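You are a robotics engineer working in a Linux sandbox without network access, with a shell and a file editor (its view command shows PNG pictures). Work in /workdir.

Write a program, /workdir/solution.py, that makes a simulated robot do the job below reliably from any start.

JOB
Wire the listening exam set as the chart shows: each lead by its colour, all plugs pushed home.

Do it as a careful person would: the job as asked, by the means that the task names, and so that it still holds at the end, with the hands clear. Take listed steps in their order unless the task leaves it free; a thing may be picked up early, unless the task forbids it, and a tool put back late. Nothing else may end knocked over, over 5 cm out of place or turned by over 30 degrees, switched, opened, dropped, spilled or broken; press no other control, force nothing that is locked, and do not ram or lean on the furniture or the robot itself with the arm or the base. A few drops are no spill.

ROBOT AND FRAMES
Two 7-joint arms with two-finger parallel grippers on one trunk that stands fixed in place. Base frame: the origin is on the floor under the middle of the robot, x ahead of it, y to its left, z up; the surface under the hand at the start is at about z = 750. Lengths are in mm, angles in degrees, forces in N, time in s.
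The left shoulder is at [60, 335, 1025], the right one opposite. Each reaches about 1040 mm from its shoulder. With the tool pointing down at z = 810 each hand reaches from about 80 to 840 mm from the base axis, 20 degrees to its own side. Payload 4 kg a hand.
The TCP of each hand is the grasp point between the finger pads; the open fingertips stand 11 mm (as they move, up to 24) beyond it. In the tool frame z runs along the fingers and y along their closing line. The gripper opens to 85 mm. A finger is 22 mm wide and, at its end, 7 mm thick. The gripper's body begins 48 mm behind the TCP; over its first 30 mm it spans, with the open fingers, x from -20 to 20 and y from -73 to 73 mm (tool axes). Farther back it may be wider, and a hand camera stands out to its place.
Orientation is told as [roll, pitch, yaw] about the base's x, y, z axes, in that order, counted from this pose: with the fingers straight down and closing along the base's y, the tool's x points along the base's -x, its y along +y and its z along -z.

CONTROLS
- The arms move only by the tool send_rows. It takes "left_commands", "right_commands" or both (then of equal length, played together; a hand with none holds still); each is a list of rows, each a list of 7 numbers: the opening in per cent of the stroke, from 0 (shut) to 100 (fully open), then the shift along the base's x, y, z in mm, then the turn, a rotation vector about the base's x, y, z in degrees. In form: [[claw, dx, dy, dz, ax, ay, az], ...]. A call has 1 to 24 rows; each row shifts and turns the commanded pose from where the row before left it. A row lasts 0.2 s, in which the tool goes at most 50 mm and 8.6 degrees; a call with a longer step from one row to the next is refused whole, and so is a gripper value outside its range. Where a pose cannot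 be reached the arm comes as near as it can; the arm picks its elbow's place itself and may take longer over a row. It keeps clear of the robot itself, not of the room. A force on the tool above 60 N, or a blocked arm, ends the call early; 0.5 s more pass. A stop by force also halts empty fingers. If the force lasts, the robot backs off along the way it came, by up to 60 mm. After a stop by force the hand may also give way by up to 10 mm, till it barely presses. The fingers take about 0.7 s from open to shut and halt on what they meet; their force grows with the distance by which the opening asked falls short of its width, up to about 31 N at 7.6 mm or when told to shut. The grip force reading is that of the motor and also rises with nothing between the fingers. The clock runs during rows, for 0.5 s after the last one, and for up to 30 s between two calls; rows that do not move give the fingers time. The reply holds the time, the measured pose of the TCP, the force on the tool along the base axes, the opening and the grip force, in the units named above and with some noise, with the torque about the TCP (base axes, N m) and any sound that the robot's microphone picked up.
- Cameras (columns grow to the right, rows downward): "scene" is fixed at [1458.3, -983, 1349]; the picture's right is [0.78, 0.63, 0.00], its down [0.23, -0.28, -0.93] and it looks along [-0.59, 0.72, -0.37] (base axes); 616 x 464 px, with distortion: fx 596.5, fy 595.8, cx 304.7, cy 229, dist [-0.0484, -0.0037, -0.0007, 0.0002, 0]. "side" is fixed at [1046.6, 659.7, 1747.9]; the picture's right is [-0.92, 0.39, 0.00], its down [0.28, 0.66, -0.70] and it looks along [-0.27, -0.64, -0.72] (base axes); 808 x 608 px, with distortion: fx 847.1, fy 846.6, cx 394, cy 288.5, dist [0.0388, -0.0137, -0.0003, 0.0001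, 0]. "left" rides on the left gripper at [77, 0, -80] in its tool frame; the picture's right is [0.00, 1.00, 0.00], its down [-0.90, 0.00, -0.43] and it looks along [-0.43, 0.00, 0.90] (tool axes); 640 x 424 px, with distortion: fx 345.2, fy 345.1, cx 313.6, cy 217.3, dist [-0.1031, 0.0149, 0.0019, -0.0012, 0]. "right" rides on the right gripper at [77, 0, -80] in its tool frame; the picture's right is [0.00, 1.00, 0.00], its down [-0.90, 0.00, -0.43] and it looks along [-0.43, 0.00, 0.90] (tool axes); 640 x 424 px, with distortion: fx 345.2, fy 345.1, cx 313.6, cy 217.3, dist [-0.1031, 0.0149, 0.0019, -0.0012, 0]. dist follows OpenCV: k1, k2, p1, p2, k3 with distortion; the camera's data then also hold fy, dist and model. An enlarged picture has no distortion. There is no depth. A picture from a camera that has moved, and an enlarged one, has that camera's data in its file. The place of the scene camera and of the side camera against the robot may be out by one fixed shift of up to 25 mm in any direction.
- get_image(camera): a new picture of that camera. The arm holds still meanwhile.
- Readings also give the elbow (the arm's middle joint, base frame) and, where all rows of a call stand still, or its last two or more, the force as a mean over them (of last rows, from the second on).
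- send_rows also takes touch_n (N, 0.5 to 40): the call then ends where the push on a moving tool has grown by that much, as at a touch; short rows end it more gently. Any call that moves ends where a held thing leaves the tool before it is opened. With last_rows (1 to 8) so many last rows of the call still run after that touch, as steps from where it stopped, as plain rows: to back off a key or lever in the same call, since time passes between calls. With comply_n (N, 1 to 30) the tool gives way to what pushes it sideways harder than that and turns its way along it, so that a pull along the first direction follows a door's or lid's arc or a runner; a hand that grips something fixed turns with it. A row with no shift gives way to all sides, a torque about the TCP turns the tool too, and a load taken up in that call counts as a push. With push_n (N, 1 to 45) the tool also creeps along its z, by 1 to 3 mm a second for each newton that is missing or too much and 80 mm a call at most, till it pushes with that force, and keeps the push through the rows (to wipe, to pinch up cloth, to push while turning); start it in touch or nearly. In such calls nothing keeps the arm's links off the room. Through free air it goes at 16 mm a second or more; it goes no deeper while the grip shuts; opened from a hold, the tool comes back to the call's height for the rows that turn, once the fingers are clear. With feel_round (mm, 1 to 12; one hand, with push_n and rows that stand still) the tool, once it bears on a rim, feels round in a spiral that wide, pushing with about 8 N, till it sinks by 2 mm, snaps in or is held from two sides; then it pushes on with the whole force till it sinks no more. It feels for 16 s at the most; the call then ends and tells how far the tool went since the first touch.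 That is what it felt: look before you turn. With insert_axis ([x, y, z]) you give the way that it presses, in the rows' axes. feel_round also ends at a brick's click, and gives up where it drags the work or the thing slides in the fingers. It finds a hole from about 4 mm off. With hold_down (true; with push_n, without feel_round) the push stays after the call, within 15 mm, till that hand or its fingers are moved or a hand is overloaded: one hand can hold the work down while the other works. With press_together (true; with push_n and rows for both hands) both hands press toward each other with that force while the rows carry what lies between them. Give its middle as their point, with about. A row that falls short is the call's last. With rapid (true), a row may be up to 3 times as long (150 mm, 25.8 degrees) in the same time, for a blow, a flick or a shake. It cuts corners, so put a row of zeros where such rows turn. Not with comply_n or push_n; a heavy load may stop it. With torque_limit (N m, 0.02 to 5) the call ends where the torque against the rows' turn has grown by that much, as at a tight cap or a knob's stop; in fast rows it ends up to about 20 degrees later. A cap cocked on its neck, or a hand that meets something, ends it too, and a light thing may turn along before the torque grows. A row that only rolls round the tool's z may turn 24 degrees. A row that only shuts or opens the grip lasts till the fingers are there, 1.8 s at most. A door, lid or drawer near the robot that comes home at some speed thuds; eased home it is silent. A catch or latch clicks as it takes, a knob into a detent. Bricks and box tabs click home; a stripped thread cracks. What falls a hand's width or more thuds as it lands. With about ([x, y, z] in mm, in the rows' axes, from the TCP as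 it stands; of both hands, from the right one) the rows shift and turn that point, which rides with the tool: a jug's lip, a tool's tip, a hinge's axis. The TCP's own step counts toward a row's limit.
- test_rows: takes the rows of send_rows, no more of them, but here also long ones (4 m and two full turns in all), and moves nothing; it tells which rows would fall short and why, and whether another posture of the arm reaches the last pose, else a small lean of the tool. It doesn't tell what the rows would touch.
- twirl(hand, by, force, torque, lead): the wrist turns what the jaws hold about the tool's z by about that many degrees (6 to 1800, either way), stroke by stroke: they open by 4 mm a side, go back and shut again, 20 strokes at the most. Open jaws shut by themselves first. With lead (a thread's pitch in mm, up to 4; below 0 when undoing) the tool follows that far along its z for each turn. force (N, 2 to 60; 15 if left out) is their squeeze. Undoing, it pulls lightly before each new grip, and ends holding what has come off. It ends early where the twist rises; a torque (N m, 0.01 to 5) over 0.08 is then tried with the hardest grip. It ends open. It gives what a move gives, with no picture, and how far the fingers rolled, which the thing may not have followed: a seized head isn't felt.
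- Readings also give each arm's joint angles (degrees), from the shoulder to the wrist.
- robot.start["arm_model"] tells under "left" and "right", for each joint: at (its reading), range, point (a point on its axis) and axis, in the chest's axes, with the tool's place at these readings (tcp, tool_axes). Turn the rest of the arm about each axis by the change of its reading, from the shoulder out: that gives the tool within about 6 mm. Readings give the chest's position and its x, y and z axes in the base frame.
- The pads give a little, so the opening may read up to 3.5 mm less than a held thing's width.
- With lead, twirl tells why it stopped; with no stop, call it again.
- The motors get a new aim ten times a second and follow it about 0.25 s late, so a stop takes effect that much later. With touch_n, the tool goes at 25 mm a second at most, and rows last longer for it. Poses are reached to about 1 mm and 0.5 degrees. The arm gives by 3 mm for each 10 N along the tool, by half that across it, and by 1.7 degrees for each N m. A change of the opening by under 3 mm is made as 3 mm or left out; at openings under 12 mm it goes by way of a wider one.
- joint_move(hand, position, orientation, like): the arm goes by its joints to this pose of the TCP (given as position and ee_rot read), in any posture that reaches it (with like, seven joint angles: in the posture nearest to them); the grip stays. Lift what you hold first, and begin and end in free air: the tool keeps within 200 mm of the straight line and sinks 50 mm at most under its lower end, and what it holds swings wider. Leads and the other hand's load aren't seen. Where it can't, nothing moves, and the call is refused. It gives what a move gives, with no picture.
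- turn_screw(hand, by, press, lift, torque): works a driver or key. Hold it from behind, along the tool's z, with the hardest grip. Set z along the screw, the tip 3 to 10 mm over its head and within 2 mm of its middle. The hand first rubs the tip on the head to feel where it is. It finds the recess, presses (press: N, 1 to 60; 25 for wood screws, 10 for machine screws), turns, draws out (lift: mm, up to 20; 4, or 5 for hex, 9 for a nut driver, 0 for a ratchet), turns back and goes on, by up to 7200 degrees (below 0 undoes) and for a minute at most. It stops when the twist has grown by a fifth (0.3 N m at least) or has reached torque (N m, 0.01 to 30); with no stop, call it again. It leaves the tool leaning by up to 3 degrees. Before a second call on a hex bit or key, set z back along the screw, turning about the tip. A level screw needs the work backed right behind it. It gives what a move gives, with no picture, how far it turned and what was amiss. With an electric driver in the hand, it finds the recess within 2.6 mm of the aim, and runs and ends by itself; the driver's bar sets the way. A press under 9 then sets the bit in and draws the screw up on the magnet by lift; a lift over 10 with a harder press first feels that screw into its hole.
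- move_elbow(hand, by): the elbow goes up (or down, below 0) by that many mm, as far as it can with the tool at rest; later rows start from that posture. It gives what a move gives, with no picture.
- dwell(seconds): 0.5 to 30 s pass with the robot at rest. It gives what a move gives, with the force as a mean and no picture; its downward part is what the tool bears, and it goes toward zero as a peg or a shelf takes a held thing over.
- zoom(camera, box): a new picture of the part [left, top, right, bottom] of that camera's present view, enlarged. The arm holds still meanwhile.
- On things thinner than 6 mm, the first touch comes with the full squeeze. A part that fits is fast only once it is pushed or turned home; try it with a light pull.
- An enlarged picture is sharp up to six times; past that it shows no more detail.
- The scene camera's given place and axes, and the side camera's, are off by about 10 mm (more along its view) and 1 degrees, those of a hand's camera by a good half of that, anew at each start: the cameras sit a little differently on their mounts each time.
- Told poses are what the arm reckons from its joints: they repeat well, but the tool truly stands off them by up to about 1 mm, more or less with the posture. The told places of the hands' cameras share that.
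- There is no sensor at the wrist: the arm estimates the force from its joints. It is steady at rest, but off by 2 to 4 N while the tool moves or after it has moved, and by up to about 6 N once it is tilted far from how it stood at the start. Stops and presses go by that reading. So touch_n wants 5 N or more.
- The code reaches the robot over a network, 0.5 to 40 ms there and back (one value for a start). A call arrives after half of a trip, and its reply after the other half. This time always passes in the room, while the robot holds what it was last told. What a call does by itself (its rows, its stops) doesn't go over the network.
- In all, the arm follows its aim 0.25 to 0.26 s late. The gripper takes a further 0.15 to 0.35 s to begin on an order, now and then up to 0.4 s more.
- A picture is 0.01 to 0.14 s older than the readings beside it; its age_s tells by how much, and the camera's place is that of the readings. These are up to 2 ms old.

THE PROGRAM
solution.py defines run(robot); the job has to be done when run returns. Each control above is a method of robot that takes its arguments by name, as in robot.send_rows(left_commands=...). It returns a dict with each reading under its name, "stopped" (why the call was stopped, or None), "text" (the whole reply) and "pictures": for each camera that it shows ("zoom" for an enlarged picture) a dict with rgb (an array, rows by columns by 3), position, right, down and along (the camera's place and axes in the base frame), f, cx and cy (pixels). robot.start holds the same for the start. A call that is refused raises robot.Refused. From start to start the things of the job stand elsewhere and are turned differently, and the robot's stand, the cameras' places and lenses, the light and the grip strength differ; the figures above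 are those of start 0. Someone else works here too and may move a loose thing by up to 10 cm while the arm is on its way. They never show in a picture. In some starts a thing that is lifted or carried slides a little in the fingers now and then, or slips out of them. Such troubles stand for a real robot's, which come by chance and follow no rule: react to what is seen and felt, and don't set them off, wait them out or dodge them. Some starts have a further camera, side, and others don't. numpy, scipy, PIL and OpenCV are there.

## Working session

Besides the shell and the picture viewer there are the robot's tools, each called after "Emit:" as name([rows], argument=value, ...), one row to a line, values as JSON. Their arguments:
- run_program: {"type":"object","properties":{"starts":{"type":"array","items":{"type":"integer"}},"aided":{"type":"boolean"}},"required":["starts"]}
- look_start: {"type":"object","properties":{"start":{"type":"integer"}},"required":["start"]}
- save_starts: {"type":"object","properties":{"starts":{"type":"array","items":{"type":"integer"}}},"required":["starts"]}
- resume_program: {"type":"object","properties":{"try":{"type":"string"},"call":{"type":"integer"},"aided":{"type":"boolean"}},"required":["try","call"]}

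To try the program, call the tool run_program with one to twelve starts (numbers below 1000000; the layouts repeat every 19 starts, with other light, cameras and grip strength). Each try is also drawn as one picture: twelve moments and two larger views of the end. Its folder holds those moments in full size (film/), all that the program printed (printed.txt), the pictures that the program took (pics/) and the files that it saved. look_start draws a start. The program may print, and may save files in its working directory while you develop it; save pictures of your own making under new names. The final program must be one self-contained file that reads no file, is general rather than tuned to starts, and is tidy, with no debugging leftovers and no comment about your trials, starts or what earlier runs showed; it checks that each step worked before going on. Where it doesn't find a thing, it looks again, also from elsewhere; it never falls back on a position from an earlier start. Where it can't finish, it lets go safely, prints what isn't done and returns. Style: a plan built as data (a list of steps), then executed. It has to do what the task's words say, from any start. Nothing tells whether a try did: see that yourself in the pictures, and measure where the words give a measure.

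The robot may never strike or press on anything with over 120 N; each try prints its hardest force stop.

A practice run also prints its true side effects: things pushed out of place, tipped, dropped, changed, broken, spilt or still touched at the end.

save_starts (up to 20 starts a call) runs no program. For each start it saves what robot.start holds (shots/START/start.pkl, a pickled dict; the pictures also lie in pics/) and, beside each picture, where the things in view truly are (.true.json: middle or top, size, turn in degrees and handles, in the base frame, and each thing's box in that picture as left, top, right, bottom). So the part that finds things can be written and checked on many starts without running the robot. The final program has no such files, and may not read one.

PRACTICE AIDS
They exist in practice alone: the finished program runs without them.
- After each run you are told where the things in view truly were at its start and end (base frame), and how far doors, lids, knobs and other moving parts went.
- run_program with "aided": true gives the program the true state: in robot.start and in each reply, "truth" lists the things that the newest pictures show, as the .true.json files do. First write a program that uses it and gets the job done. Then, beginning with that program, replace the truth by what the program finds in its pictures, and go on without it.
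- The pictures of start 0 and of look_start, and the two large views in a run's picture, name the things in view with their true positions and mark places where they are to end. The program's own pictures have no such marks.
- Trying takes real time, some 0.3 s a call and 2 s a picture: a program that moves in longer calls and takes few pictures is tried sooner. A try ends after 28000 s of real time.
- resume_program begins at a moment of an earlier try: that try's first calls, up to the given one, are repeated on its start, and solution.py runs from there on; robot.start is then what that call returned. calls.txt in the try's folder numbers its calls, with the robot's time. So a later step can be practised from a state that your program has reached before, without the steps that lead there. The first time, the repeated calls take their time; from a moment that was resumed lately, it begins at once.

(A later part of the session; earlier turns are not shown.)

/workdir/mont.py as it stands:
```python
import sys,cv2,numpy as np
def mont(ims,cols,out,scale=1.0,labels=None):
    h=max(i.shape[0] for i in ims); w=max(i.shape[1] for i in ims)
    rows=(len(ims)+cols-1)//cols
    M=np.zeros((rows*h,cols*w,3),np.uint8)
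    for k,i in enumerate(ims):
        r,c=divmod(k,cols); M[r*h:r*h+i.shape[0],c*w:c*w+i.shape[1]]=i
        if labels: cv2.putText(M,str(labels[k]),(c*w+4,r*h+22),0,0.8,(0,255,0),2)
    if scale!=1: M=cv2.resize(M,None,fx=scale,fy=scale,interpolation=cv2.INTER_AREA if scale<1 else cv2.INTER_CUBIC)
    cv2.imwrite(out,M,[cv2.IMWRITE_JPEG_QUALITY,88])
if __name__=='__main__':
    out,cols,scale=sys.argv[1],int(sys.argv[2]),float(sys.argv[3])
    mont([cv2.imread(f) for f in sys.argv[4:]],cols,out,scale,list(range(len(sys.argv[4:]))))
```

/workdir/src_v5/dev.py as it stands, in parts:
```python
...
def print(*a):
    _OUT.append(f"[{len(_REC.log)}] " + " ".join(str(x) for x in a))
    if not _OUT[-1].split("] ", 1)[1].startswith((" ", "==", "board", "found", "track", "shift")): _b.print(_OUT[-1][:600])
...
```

Emit:
run_program(starts=[500004,500005,500006,500007,500008,500009,500010,500011,500012,500013,500014,500015], aided=false)

```text
start 500004: the program ran to its end; ended at 915 s after 928 calls; force stops 0; side effects: none; picture: runs/023_start500004/film.png
truly, at the start (base frame, mm): grey lead middle [744.0, -110.0, 757.0]; grey plug middle [744.0, -320.0, 761.0], turned -178.0 degrees; grey plug middle [744.0, 100.0, 761.0], turned -2.0 degrees; red lead middle [642.0, -85.0, 757.0]; red plug middle [642.0, -295.0, 761.0], turned -4.0 degrees; red plug middle [642.0, 125.0, 761.0], turned -108.0 degrees; yellow lead middle [812.0, -120.0, 757.0]; yellow plug middle [812.0, -330.0, 762.0], turned -95.0 degrees; yellow plug middle [812.0, 90.0, 761.0], turned -2.0 degrees; green lead middle [710.0, -75.0, 757.0]; green plug middle [710.0, -285.0, 761.0], turned -8.0 degrees; green plug middle [710.0, 135.0, 762.0], turned -104.0 degrees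; blue lead middle [778.0, -90.0, 757.0]; blue plug middle [778.0, -300.0, 761.0], turned -178.0 degrees; blue plug middle [778.0, 120.0, 761.0], turned -2.0 degrees; white lead middle [676.0, -125.0, 757.0]
truly, at the end (base frame, mm): grey lead middle [690.0, -199.0, 772.0]; grey plug middle [574.0, -236.0, 791.0], turned -180.0 degrees; grey plug middle [574.0, -171.0, 791.0], turned 88.0 degrees; red lead middle [649.0, -290.0, 777.0]; red plug middle [575.0, -441.0, 791.0], turned 96.0 degrees; red plug middle [574.0, -139.0, 791.0], turned -73.0 degrees; yellow lead middle [670.0, -232.0, 779.0]; yellow plug middle [575.0, -361.0, 791.0], turned 95.0 degrees; yellow plug middle [574.0, -107.0, 791.0], turned 88.0 degrees; green lead middle [687.0, -3.0, 772.0]; green plug middle [574.0, -75.0, 791.0], turned -92.0 degrees; green plug middle [574.0, 59.0, 791.0], turned 74.0 degrees; blue lead middle [683.0, 51.0, 774.0]; blue plug middle [574.0, -43.0, 791.0], turned 110.0 degrees; blue plug middle [574.0, 139.0, 791.0], turned 87.0 degrees; white lead middle [674.0, 106.0, 772.0]
All twelve plugs are home.

start 500005: the program ran to its end; ended at 905 s after 895 calls; force stops 0; side effects: none; picture: runs/023_start500005/film.png
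truly, at the start (base frame, mm): grey lead middle [746.0, -110.0, 757.0]; grey plug middle [744.0, -320.0, 761.0], turned -179.0 degrees; grey plug middle [749.0, 100.0, 761.0], turned -3.0 degrees; red lead middle [645.0, -84.0, 757.0]; red plug middle [642.0, -294.0, 761.0], turned -5.0 degrees; red plug middle [647.0, 126.0, 761.0], turned -109.0 degrees; yellow lead middle [814.0, -121.0, 757.0]; yellow plug middle [812.0, -331.0, 762.0], turned -96.0 degrees; yellow plug middle [817.0, 89.0, 761.0], turned -3.0 degrees; green lead middle [713.0, -75.0, 757.0]; green plug middle [710.0, -285.0, 761.0], turned -9.0 degrees; green plug middle [715.0, 135.0, 762.0], turned -105.0 degrees; blue lead middle [781.0, -91.0, 757.0]; blue plug middle [778.0, -301.0, 761.0], turned -179.0 degrees; blue plug middle [783.0, 119.0, 761.0], turned -3.0 degrees; white lead middle [678.0, -124.0, 757.0]
truly, at the end (base frame, mm): grey lead middle [698.0, -189.0, 772.0]; grey plug middle [582.0, -225.0, 791.0], turned 93.0 degrees; grey plug middle [582.0, -160.0, 791.0], turned 89.0 degrees; red lead middle [656.0, -279.0, 777.0]; red plug middle [582.0, -430.0, 791.0], turned -119.0 degrees; red plug middle [582.0, -128.0, 791.0], turned -73.0 degrees; yellow lead middle [678.0, -221.0, 780.0]; yellow plug middle [582.0, -350.0, 791.0], turned 92.0 degrees; yellow plug middle [582.0, -96.0, 791.0], turned 89.0 degrees; green lead middle [695.0, 8.0, 772.0]; green plug middle [582.0, -64.0, 791.0], turned -92.0 degrees; green plug middle [582.0, 70.0, 791.0], turned -87.0 degrees; blue lead middle [692.0, 62.0, 775.0]; blue plug middle [582.0, -32.0, 791.0], turned -94.0 degrees; blue plug middle [582.0, 150.0, 791.0], turned 87.0 degrees; white lead middle [682.0, 117.0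, 773.0]
All twelve plugs are home.

start 500006: the program ran to its end; ended at 902 s after 888 calls; force stops 0; side effects: none; picture: runs/023_start500006/film.png
truly, at the start (base frame, mm): grey lead middle [744.0, -110.0, 757.0]; grey plug middle [744.0, -320.0, 761.0], turned -178.0 degrees; grey plug middle [744.0, 100.0, 761.0], turned -2.0 degrees; red lead middle [642.0, -85.0, 757.0]; red plug middle [642.0, -295.0, 761.0], turned -4.0 degrees; red plug middle [642.0, 125.0, 761.0], turned -108.0 degrees; yellow lead middle [812.0, -120.0, 757.0]; yellow plug middle [812.0, -330.0, 762.0], turned -95.0 degrees; yellow plug middle [812.0, 90.0, 761.0], turned -2.0 degrees; green lead middle [710.0, -75.0, 757.0]; green plug middle [710.0, -285.0, 761.0], turned -8.0 degrees; green plug middle [710.0, 135.0, 762.0], turned -104.0 degrees; blue lead middle [778.0, -90.0, 757.0]; blue plug middle [778.0, -300.0, 761.0], turned -178.0 degrees; blue plug middle [778.0, 120.0, 761.0], turned -2.0 degrees; white lead middle [676.0, -125.0, 757.0]
truly, at the end (base frame, mm): grey lead middle [690.0, -198.0, 772.0]; grey plug middle [574.0, -236.0, 791.0], turned -105.0 degrees; grey plug middle [574.0, -170.0, 791.0], turned 89.0 degrees; red lead middle [649.0, -289.0, 777.0]; red plug middle [576.0, -440.0, 791.0], turned 172.0 degrees; red plug middle [574.0, -139.0, 791.0], turned 86.0 degrees; yellow lead middle [670.0, -231.0, 779.0]; yellow plug middle [575.0, -360.0, 791.0], turned 98.0 degrees; yellow plug middle [573.0, -107.0, 791.0], turned 90.0 degrees; green lead middle [685.0, -2.0, 772.0]; green plug middle [573.0, -75.0, 791.0], turned -91.0 degrees; green plug middle [572.0, 60.0, 791.0], turned -87.0 degrees; blue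 lead middle [682.0, 52.0, 775.0]; blue plug middle [573.0, -42.0, 791.0], turned -114.0 degrees; blue plug middle [572.0, 139.0, 791.0], turned 88.0 degrees; white lead middle [672.0, 107.0, 772.0]
All twelve plugs are home.

start 500007: the program ran to its end; ended at 925 s after 921 calls; force stops 0; side effects: none; picture: runs/023_start500007/film.png
truly, at the start (base frame, mm): grey lead middle [797.0, -61.0, 757.0]; grey plug middle [798.0, -271.0, 761.0], turned -178.0 degrees; grey plug middle [797.0, 149.0, 761.0], turned -2.0 degrees; red lead middle [695.0, -37.0, 757.0]; red plug middle [696.0, -247.0, 761.0], turned -4.0 degrees; red plug middle [694.0, 173.0, 761.0], turned -108.0 degrees; yellow lead middle [865.0, -71.0, 757.0]; yellow plug middle [866.0, -281.0, 762.0], turned -95.0 degrees; yellow plug middle [865.0, 139.0, 761.0], turned -2.0 degrees; green lead middle [763.0, -27.0, 757.0]; green plug middle [764.0, -237.0, 761.0], turned -8.0 degrees; green plug middle [762.0, 183.0, 762.0], turned -104.0 degrees; blue lead middle [831.0, -41.0, 757.0]; blue plug middle [832.0, -251.0, 761.0], turned -178.0 degrees; blue plug middle [830.0, 169.0, 761.0], turned -2.0 degrees; white lead middle [729.0, -77.0, 757.0]
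truly, at the end (base frame, mm): grey lead middle [742.0, -136.0, 772.0]; grey plug middle [626.0, -174.0, 791.0], turned -96.0 degrees; grey plug middle [626.0, -109.0, 791.0], turned 89.0 degrees; red lead middle [701.0, -228.0, 777.0]; red plug middle [628.0, -379.0, 791.0], turned -112.0 degrees; red plug middle [625.0, -77.0, 791.0], turned 88.0 degrees; yellow lead middle [722.0, -169.0, 780.0]; yellow plug middle [627.0, -299.0, 791.0], turned 93.0 degrees; yellow plug middle [625.0, -45.0, 791.0], turned 89.0 degrees; green lead middle [737.0, 59.0, 772.0]; green plug middle [625.0, -13.0, 791.0], turned -91.0 degrees; green plug middle [623.0, 121.0, 791.0], turned -84.0 degrees; blue lead middle [733.0, 114.0, 775.0]; blue plug middle [624.0, 19.0, 791.0], turned 92.0 degrees; blue plug middle [623.0, 201.0, 791.0], turned 89.0 degrees; white lead middle [723.0, 169.0, 773.0]
All twelve plugs are home.

start 500008: the program ran to its end; ended at 960 s after 933 calls; force stops 0; side effects: none; picture: runs/023_start500008/film.png
truly, at the start (base frame, mm): grey lead middle [794.0, -110.0, 757.0]; grey plug middle [794.0, -320.0, 761.0], turned -178.0 degrees; grey plug middle [794.0, 100.0, 761.0], turned -2.0 degrees; red lead middle [692.0, -85.0, 757.0]; red plug middle [692.0, -295.0, 761.0], turned -4.0 degrees; red plug middle [692.0, 125.0, 761.0], turned -108.0 degrees; yellow lead middle [862.0, -120.0, 757.0]; yellow plug middle [862.0, -330.0, 762.0], turned -95.0 degrees; yellow plug middle [862.0, 90.0, 761.0], turned -2.0 degrees; green lead middle [760.0, -75.0, 757.0]; green plug middle [760.0, -285.0, 761.0], turned -8.0 degrees; green plug middle [760.0, 135.0, 762.0], turned -104.0 degrees; blue lead middle [828.0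, -90.0, 757.0]; blue plug middle [828.0, -300.0, 761.0], turned -178.0 degrees; blue plug middle [828.0, 120.0, 761.0], turned -2.0 degrees; white lead middle [726.0, -125.0, 757.0]
truly, at the end (base frame, mm): grey lead middle [745.0, -210.0, 773.0]; grey plug middle [628.0, -245.0, 791.0], turned 95.0 degrees; grey plug middle [629.0, -180.0, 791.0], turned 89.0 degrees; red lead middle [702.0, -300.0, 777.0]; red plug middle [626.0, -449.0, 791.0], turned 108.0 degrees; red plug middle [629.0, -148.0, 791.0], turned 88.0 degrees; yellow lead middle [724.0, -242.0, 780.0]; yellow plug middle [627.0, -370.0, 791.0], turned 93.0 degrees; yellow plug middle [630.0, -116.0, 791.0], turned 89.0 degrees; green lead middle [744.0, -14.0, 772.0]; green plug middle [630.0, -84.0, 791.0], turned -93.0 degrees; green plug middle [632.0, 50.0, 791.0], turned 84.0 degrees; blue lead middle [741.0, 41.0, 774.0]; blue plug middle [630.0, -52.0, 791.0], turned 91.0 degrees; blue plug middle [632.0, 130.0, 791.0], turned 88.0 degrees; white lead middle [731.0, 96.0, 771.0]
All twelve plugs are home.

start 500009: the program ran to its end; ended at 926 s after 904 calls; force stops 0; side effects: none; picture: runs/023_start500009/film.png
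truly, at the start (base frame, mm): grey lead middle [794.0, -10.0, 757.0]; grey plug middle [794.0, -220.0, 761.0], turned -178.0 degrees; grey plug middle [794.0, 200.0, 761.0], turned -2.0 degrees; red lead middle [692.0, 15.0, 757.0]; red plug middle [692.0, -195.0, 761.0], turned -4.0 degrees; red plug middle [692.0, 225.0, 761.0], turned -108.0 degrees; yellow lead middle [862.0, -20.0, 757.0]; yellow plug middle [862.0, -230.0, 762.0], turned -95.0 degrees; yellow plug middle [862.0, 190.0, 761.0], turned -2.0 degrees; green lead middle [760.0, 25.0, 757.0]; green plug middle [760.0, -185.0, 761.0], turned -8.0 degrees; green plug middle [760.0, 235.0, 762.0], turned -104.0 degrees; blue lead middle [828.0, 10.0, 757.0]; blue plug middle [828.0, -200.0, 761.0], turned -178.0 degrees; blue plug middle [828.0, 220.0, 761.0], turned -2.0 degrees; white lead middle [726.0, -25.0, 757.0]
truly, at the end (base frame, mm): grey lead middle [748.0, -89.0, 772.0]; grey plug middle [632.0, -125.0, 791.0], turned -94.0 degrees; grey plug middle [632.0, -60.0, 791.0], turned 88.0 degrees; red lead middle [706.0, -179.0, 777.0]; red plug middle [632.0, -330.0, 791.0], turned 102.0 degrees; red plug middle [632.0, -28.0, 791.0], turned -80.0 degrees; yellow lead middle [728.0, -121.0, 779.0]; yellow plug middle [632.0, -250.0, 791.0], turned 92.0 degrees; yellow plug middle [632.0, 4.0, 791.0], turned 88.0 degrees; green lead middle [745.0, 108.0, 772.0]; green plug middle [632.0, 36.0, 791.0], turned -92.0 degrees; green plug middle [632.0, 170.0, 791.0], turned -30.0 degrees; blue lead middle [741.0, 163.0, 775.0]; blue plug middle [632.0, 68.0, 791.0], turned 91.0 degrees; blue plug middle [632.0, 250.0, 791.0], turned -80.0 degrees; white lead middle [733.0, 218.0, 773.0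]
All twelve plugs are home.

start 500010: the program ran to its end; ended at 878 s after 889 calls; force stops 0; side effects: none; picture: runs/023_start500010/film.png
truly, at the start (base frame, mm): grey lead middle [744.0, -60.0, 757.0]; grey plug middle [744.0, -270.0, 761.0], turned -178.0 degrees; grey plug middle [744.0, 150.0, 761.0], turned -2.0 degrees; red lead middle [642.0, -35.0, 757.0]; red plug middle [642.0, -245.0, 761.0], turned -4.0 degrees; red plug middle [642.0, 175.0, 761.0], turned -108.0 degrees; yellow lead middle [812.0, -70.0, 757.0]; yellow plug middle [812.0, -280.0, 762.0], turned -95.0 degrees; yellow plug middle [812.0, 140.0, 761.0], turned -2.0 degrees; green lead middle [710.0, -25.0, 757.0]; green plug middle [710.0, -235.0, 761.0], turned -8.0 degrees; green plug middle [710.0, 185.0, 762.0], turned -104.0 degrees; blue lead middle [778.0, -40.0, 757.0]; blue plug middle [778.0, -250.0, 761.0], turned -178.0 degrees; blue plug middle [778.0, 170.0, 761.0], turned -2.0 degrees; white lead middle [676.0, -75.0, 757.0]
truly, at the end (base frame, mm): grey lead middle [698.0, -139.0, 772.0]; grey plug middle [582.0, -175.0, 791.0], turned -120.0 degrees; grey plug middle [582.0, -110.0, 791.0], turned -62.0 degrees; red lead middle [657.0, -229.0, 777.0]; red plug middle [582.0, -380.0, 791.0], turned 98.0 degrees; red plug middle [582.0, -78.0, 791.0], turned 80.0 degrees; yellow lead middle [678.0, -171.0, 779.0]; yellow plug middle [582.0, -300.0, 791.0], turned 94.0 degrees; yellow plug middle [582.0, -46.0, 791.0], turned 88.0 degrees; green lead middle [695.0, 58.0, 772.0]; green plug middle [582.0, -14.0, 791.0], turned -92.0 degrees; green plug middle [582.0, 120.0, 791.0], turned -88.0 degrees; blue lead middle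 [692.0, 111.0, 775.0]; blue plug middle [582.0, 18.0, 791.0], turned -104.0 degrees; blue plug middle [582.0, 200.0, 791.0], turned 84.0 degrees; white lead middle [682.0, 167.0, 773.0]
All twelve plugs are home.

start 500011: the program ran to its end; ended at 898 s after 903 calls; force stops 0; side effects: none; picture: runs/023_start500011/film.png
truly, at the start (base frame, mm): grey lead middle [744.0, -110.0, 757.0]; grey plug middle [744.0, -320.0, 761.0], turned -178.0 degrees; grey plug middle [744.0, 100.0, 761.0], turned -2.0 degrees; red lead middle [642.0, -85.0, 757.0]; red plug middle [642.0, -295.0, 761.0], turned -4.0 degrees; red plug middle [642.0, 125.0, 761.0], turned -108.0 degrees; yellow lead middle [812.0, -120.0, 757.0]; yellow plug middle [812.0, -330.0, 762.0], turned -95.0 degrees; yellow plug middle [812.0, 90.0, 761.0], turned -2.0 degrees; green lead middle [710.0, -75.0, 757.0]; green plug middle [710.0, -285.0, 761.0], turned -8.0 degrees; green plug middle [710.0, 135.0, 762.0], turned -104.0 degrees; blue lead middle [778.0, -90.0, 757.0]; blue plug middle [778.0, -300.0, 761.0], turned -178.0 degrees; blue plug middle [778.0, 120.0, 761.0], turned -2.0 degrees; white lead middle [676.0, -125.0, 757.0]
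truly, at the end (base frame, mm): grey lead middle [698.0, -189.0, 772.0]; grey plug middle [582.0, -225.0, 791.0], turned -93.0 degrees; grey plug middle [582.0, -160.0, 791.0], turned 83.0 degrees; red lead middle [656.0, -279.0, 777.0]; red plug middle [582.0, -430.0, 791.0], turned 102.0 degrees; red plug middle [582.0, -128.0, 791.0], turned 87.0 degrees; yellow lead middle [678.0, -221.0, 779.0]; yellow plug middle [582.0, -350.0, 791.0], turned 92.0 degrees; yellow plug middle [582.0, -96.0, 791.0], turned 87.0 degrees; green lead middle [695.0, 8.0, 772.0]; green plug middle [582.0, -64.0, 791.0], turned -92.0 degrees; green plug middle [582.0, 70.0, 791.0], turned 82.0 degrees; blue lead middle [691.0, 62.0, 774.0]; blue plug middle [582.0, -32.0, 791.0], turned 92.0 degrees; blue plug middle [582.0, 150.0, 791.0], turned 88.0 degrees; white lead middle [682.0, 117.0, 773.0]
All twelve plugs are home.

start 500012: the program ran to its end; ended at 911 s after 908 calls; force stops 0; side effects: none; picture: runs/023_start500012/film.png
truly, at the start (base frame, mm): grey lead middle [794.0, -10.0, 757.0]; grey plug middle [794.0, -220.0, 761.0], turned -178.0 degrees; grey plug middle [794.0, 200.0, 761.0], turned -2.0 degrees; red lead middle [692.0, 15.0, 757.0]; red plug middle [692.0, -195.0, 761.0], turned -4.0 degrees; red plug middle [692.0, 225.0, 761.0], turned -108.0 degrees; yellow lead middle [862.0, -20.0, 757.0]; yellow plug middle [862.0, -230.0, 762.0], turned -95.0 degrees; yellow plug middle [862.0, 190.0, 761.0], turned -2.0 degrees; green lead middle [760.0, 25.0, 757.0]; green plug middle [760.0, -185.0, 761.0], turned -8.0 degrees; green plug middle [760.0, 235.0, 762.0], turned -104.0 degrees; blue lead middle [828.0,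 10.0, 757.0]; blue plug middle [828.0, -200.0, 761.0], turned -178.0 degrees; blue plug middle [828.0, 220.0, 761.0], turned -2.0 degrees; white lead middle [726.0, -25.0, 757.0]
truly, at the end (base frame, mm): grey lead middle [748.0, -89.0, 772.0]; grey plug middle [632.0, -125.0, 791.0], turned 95.0 degrees; grey plug middle [632.0, -60.0, 791.0], turned 86.0 degrees; red lead middle [706.0, -179.0, 777.0]; red plug middle [632.0, -330.0, 791.0], turned -120.0 degrees; red plug middle [632.0, -28.0, 791.0], turned -52.0 degrees; yellow lead middle [728.0, -121.0, 779.0]; yellow plug middle [632.0, -250.0, 791.0], turned 92.0 degrees; yellow plug middle [632.0, 4.0, 791.0], turned 88.0 degrees; green lead middle [745.0, 108.0, 772.0]; green plug middle [632.0, 36.0, 791.0], turned -92.0 degrees; green plug middle [632.0, 170.0, 791.0], turned -88.0 degrees; blue lead middle [741.0, 162.0, 775.0]; blue plug middle [632.0, 68.0, 791.0], turned 92.0 degrees; blue plug middle [632.0, 250.0, 791.0], turned 87.0 degrees; white lead middle [732.0, 218.0, 774.0]
All twelve plugs are home.

start 500013: the program ran to its end; ended at 910 s after 905 calls; force stops 0; side effects: none; picture: runs/023_start500013/film.png
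truly, at the start (base frame, mm): grey lead middle [744.0, -60.0, 757.0]; grey plug middle [744.0, -270.0, 761.0], turned -178.0 degrees; grey plug middle [744.0, 150.0, 761.0], turned -2.0 degrees; red lead middle [642.0, -35.0, 757.0]; red plug middle [642.0, -245.0, 761.0], turned -4.0 degrees; red plug middle [642.0, 175.0, 761.0], turned -108.0 degrees; yellow lead middle [812.0, -70.0, 757.0]; yellow plug middle [812.0, -280.0, 762.0], turned -95.0 degrees; yellow plug middle [812.0, 140.0, 761.0], turned -2.0 degrees; green lead middle [710.0, -25.0, 757.0]; green plug middle [710.0, -235.0, 761.0], turned -8.0 degrees; green plug middle [710.0, 185.0, 762.0], turned -104.0 degrees; blue lead middle [778.0, -40.0, 757.0]; blue plug middle [778.0, -250.0, 761.0], turned -178.0 degrees; blue plug middle [778.0, 170.0, 761.0], turned -2.0 degrees; white lead middle [676.0, -75.0, 757.0]
truly, at the end (base frame, mm): grey lead middle [698.0, -139.0, 772.0]; grey plug middle [582.0, -175.0, 791.0], turned -102.0 degrees; grey plug middle [582.0, -110.0, 791.0], turned -85.0 degrees; red lead middle [656.0, -229.0, 777.0]; red plug middle [582.0, -380.0, 791.0], turned 116.0 degrees; red plug middle [582.0, -78.0, 791.0], turned 85.0 degrees; yellow lead middle [678.0, -171.0, 779.0]; yellow plug middle [582.0, -300.0, 791.0], turned 96.0 degrees; yellow plug middle [582.0, -46.0, 791.0], turned 89.0 degrees; green lead middle [695.0, 58.0, 772.0]; green plug middle [582.0, -14.0, 791.0], turned -92.0 degrees; green plug middle [582.0, 120.0, 791.0], turned -88.0 degrees; blue lead middle [692.0, 111.0, 775.0]; blue plug middle [582.0, 18.0, 791.0], turned 153.0 degrees; blue plug middle [582.0, 200.0, 791.0], turned 87.0 degrees; white lead middle [682.0, 167.0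, 773.0]
All twelve plugs are home.

start 500014: the program ran to its end; ended at 918 s after 936 calls; force stops 0; side effects: none; picture: runs/023_start500014/film.png
truly, at the start (base frame, mm): grey lead middle [744.0, -110.0, 757.0]; grey plug middle [744.0, -320.0, 761.0], turned -178.0 degrees; grey plug middle [744.0, 100.0, 761.0], turned -2.0 degrees; red lead middle [642.0, -85.0, 757.0]; red plug middle [642.0, -295.0, 761.0], turned -4.0 degrees; red plug middle [642.0, 125.0, 761.0], turned -108.0 degrees; yellow lead middle [812.0, -120.0, 757.0]; yellow plug middle [812.0, -330.0, 762.0], turned -95.0 degrees; yellow plug middle [812.0, 90.0, 761.0], turned -2.0 degrees; green lead middle [710.0, -75.0, 757.0]; green plug middle [710.0, -285.0, 761.0], turned -8.0 degrees; green plug middle [710.0, 135.0, 762.0], turned -104.0 degrees; blue lead middle [778.0, -90.0, 757.0]; blue plug middle [778.0, -300.0, 761.0], turned -178.0 degrees; blue plug middle [778.0, 120.0, 761.0], turned -2.0 degrees; white lead middle [676.0, -125.0, 757.0]
truly, at the end (base frame, mm): grey lead middle [698.0, -189.0, 772.0]; grey plug middle [582.0, -225.0, 791.0], turned -97.0 degrees; grey plug middle [582.0, -160.0, 791.0], turned 88.0 degrees; red lead middle [656.0, -279.0, 777.0]; red plug middle [582.0, -430.0, 791.0], turned -101.0 degrees; red plug middle [582.0, -128.0, 791.0], turned 87.0 degrees; yellow lead middle [678.0, -221.0, 779.0]; yellow plug middle [582.0, -350.0, 791.0], turned 95.0 degrees; yellow plug middle [582.0, -96.0, 791.0], turned 89.0 degrees; green lead middle [695.0, 8.0, 772.0]; green plug middle [582.0, -64.0, 791.0], turned -92.0 degrees; green plug middle [582.0, 70.0, 791.0], turned -84.0 degrees; blue lead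 middle [691.0, 62.0, 775.0]; blue plug middle [582.0, -32.0, 791.0], turned -109.0 degrees; blue plug middle [582.0, 150.0, 791.0], turned 87.0 degrees; white lead middle [682.0, 117.0, 773.0]
All twelve plugs are home.

start 500015: the program ran to its end; ended at 924 s after 923 calls; force stops 0; side effects: none; picture: runs/023_start500015/film.png
truly, at the start (base frame, mm): grey lead middle [744.0, -60.0, 757.0]; grey plug middle [744.0, -270.0, 761.0], turned -178.0 degrees; grey plug middle [744.0, 150.0, 761.0], turned -2.0 degrees; red lead middle [642.0, -35.0, 757.0]; red plug middle [642.0, -245.0, 761.0], turned -4.0 degrees; red plug middle [642.0, 175.0, 761.0], turned -108.0 degrees; yellow lead middle [812.0, -70.0, 757.0]; yellow plug middle [812.0, -280.0, 762.0], turned -95.0 degrees; yellow plug middle [812.0, 140.0, 761.0], turned -2.0 degrees; green lead middle [710.0, -25.0, 757.0]; green plug middle [710.0, -235.0, 761.0], turned -8.0 degrees; green plug middle [710.0, 185.0, 762.0], turned -104.0 degrees; blue lead middle [778.0, -40.0, 757.0]; blue plug middle [778.0, -250.0, 761.0], turned -178.0 degrees; blue plug middle [778.0, 170.0, 761.0], turned -2.0 degrees; white lead middle [676.0, -75.0, 757.0]
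truly, at the end (base frame, mm): grey lead middle [697.0, -139.0, 772.0]; grey plug middle [581.0, -175.0, 791.0], turned -168.0 degrees; grey plug middle [581.0, -110.0, 791.0], turned -82.0 degrees; red lead middle [655.0, -229.0, 777.0]; red plug middle [581.0, -380.0, 791.0], turned 131.0 degrees; red plug middle [582.0, -78.0, 791.0], turned -87.0 degrees; yellow lead middle [677.0, -171.0, 780.0]; yellow plug middle [581.0, -300.0, 791.0], turned 91.0 degrees; yellow plug middle [582.0, -46.0, 791.0], turned 89.0 degrees; green lead middle [695.0, 58.0, 772.0]; green plug middle [582.0, -14.0, 791.0], turned -92.0 degrees; green plug middle [582.0, 120.0, 791.0], turned -88.0 degrees; blue lead middle [691.0, 111.0, 775.0]; blue plug middle [582.0, 18.0, 791.0], turned -96.0 degrees; blue plug middle [582.0, 200.0, 791.0], turned 86.0 degrees; white lead middle [682.0, 167.0, 773.0]
All twelve plugs are home.
```

```bash
cd /workdir; ls runs/023_start500004/pics | tail -6; python - <<'E'
from rp import *
ims=[];lab=[]
for s in range(500004,500016):
    f=sorted(glob.glob(f'runs/023_start{s}/pics/*zoom*.png'),key=lambda p:int(os.path.basename(p).split('_')[0]))
    for p,n in((f[-4],'AMP5'),(f[-1],'DESK E')):
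        im=cv2.imread(p); h,w=im.shape[:2]
        ims.append(cv2.resize(im[h//6:,w//5:4*w//5],(260,240))); lab.append(f'{s%100} {n}')
mont(ims,6,'view/a.jpg',1.0,lab)
E
cmp solution.py runs/023_start500015/solution.py && echo same
```

```text
975_zoom.json
975_zoom.png
978_zoom.json
978_zoom.png
981_zoom.json
981_zoom.png
same
```

View /workdir/view/a.jpg

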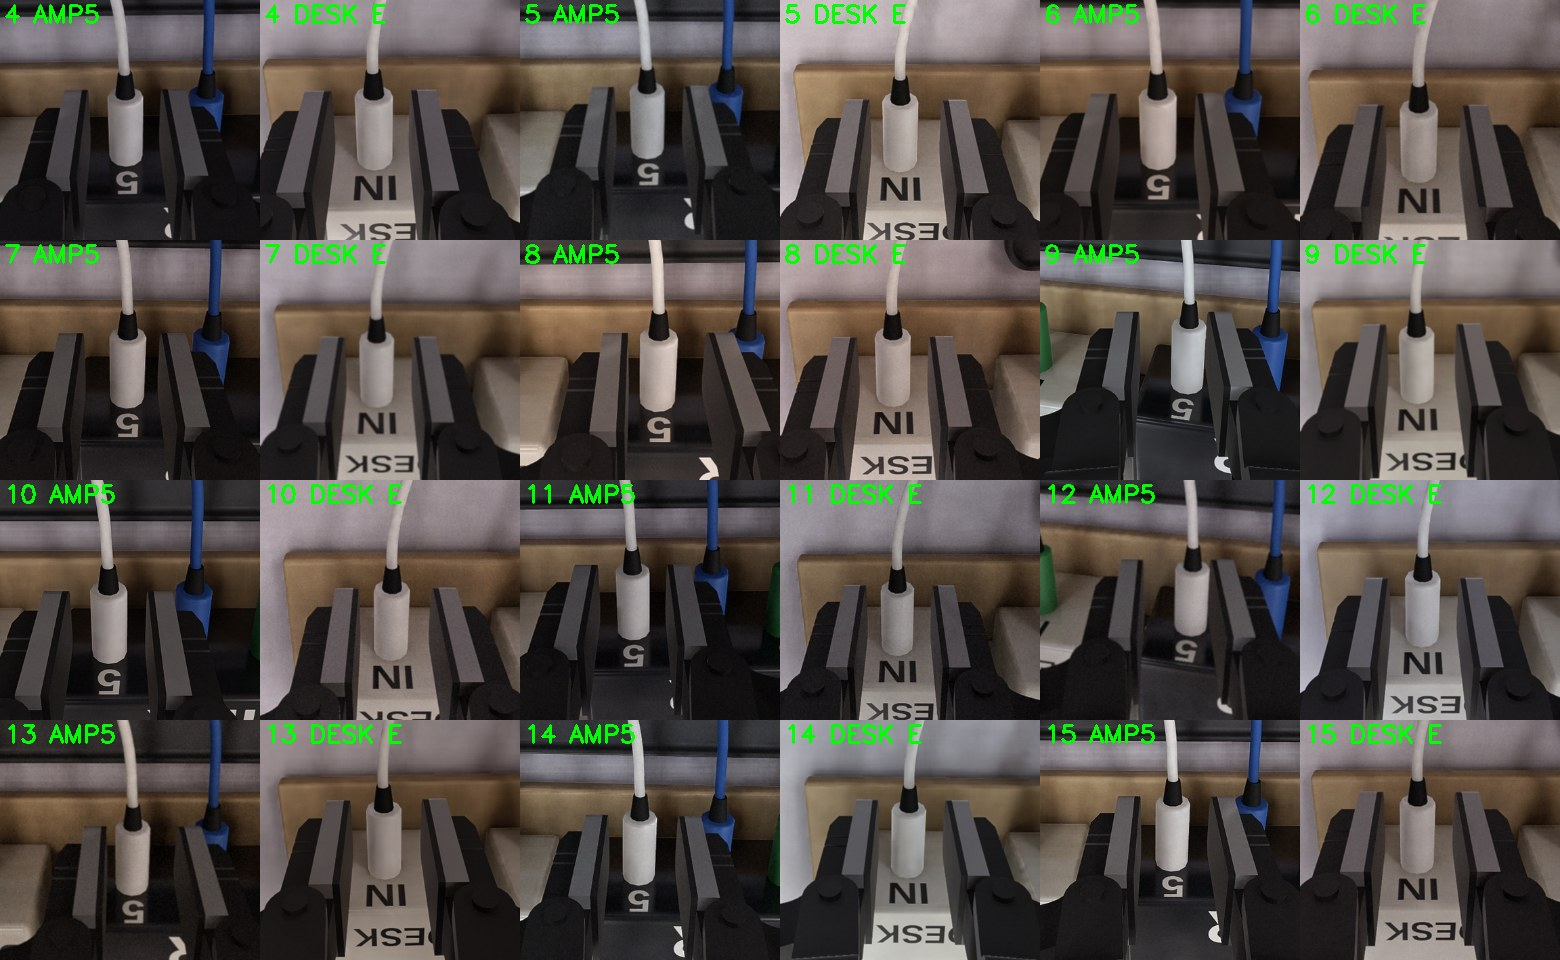

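```bash
cd /workdir && wc -l solution.py && python -c "import ast;ast.parse(open('solution.py').read());print('parses')" && grep -nE "truth|open\(|pickle|imread|imwrite|np\.load|np\.save" solution.py | head; ls -la --time-style=full-iso solution.py; ls -d */ | head -40
```

```text
1299 solution.py
parses
-rw-r--r-- 1 agent agent 61699 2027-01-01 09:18:07.019024213 +0000 solution.py
pics/
runs/
shots/
src/
src_v1/
src_v2/
src_v3/
src_v4/
src_v5/
start0/
view/
```

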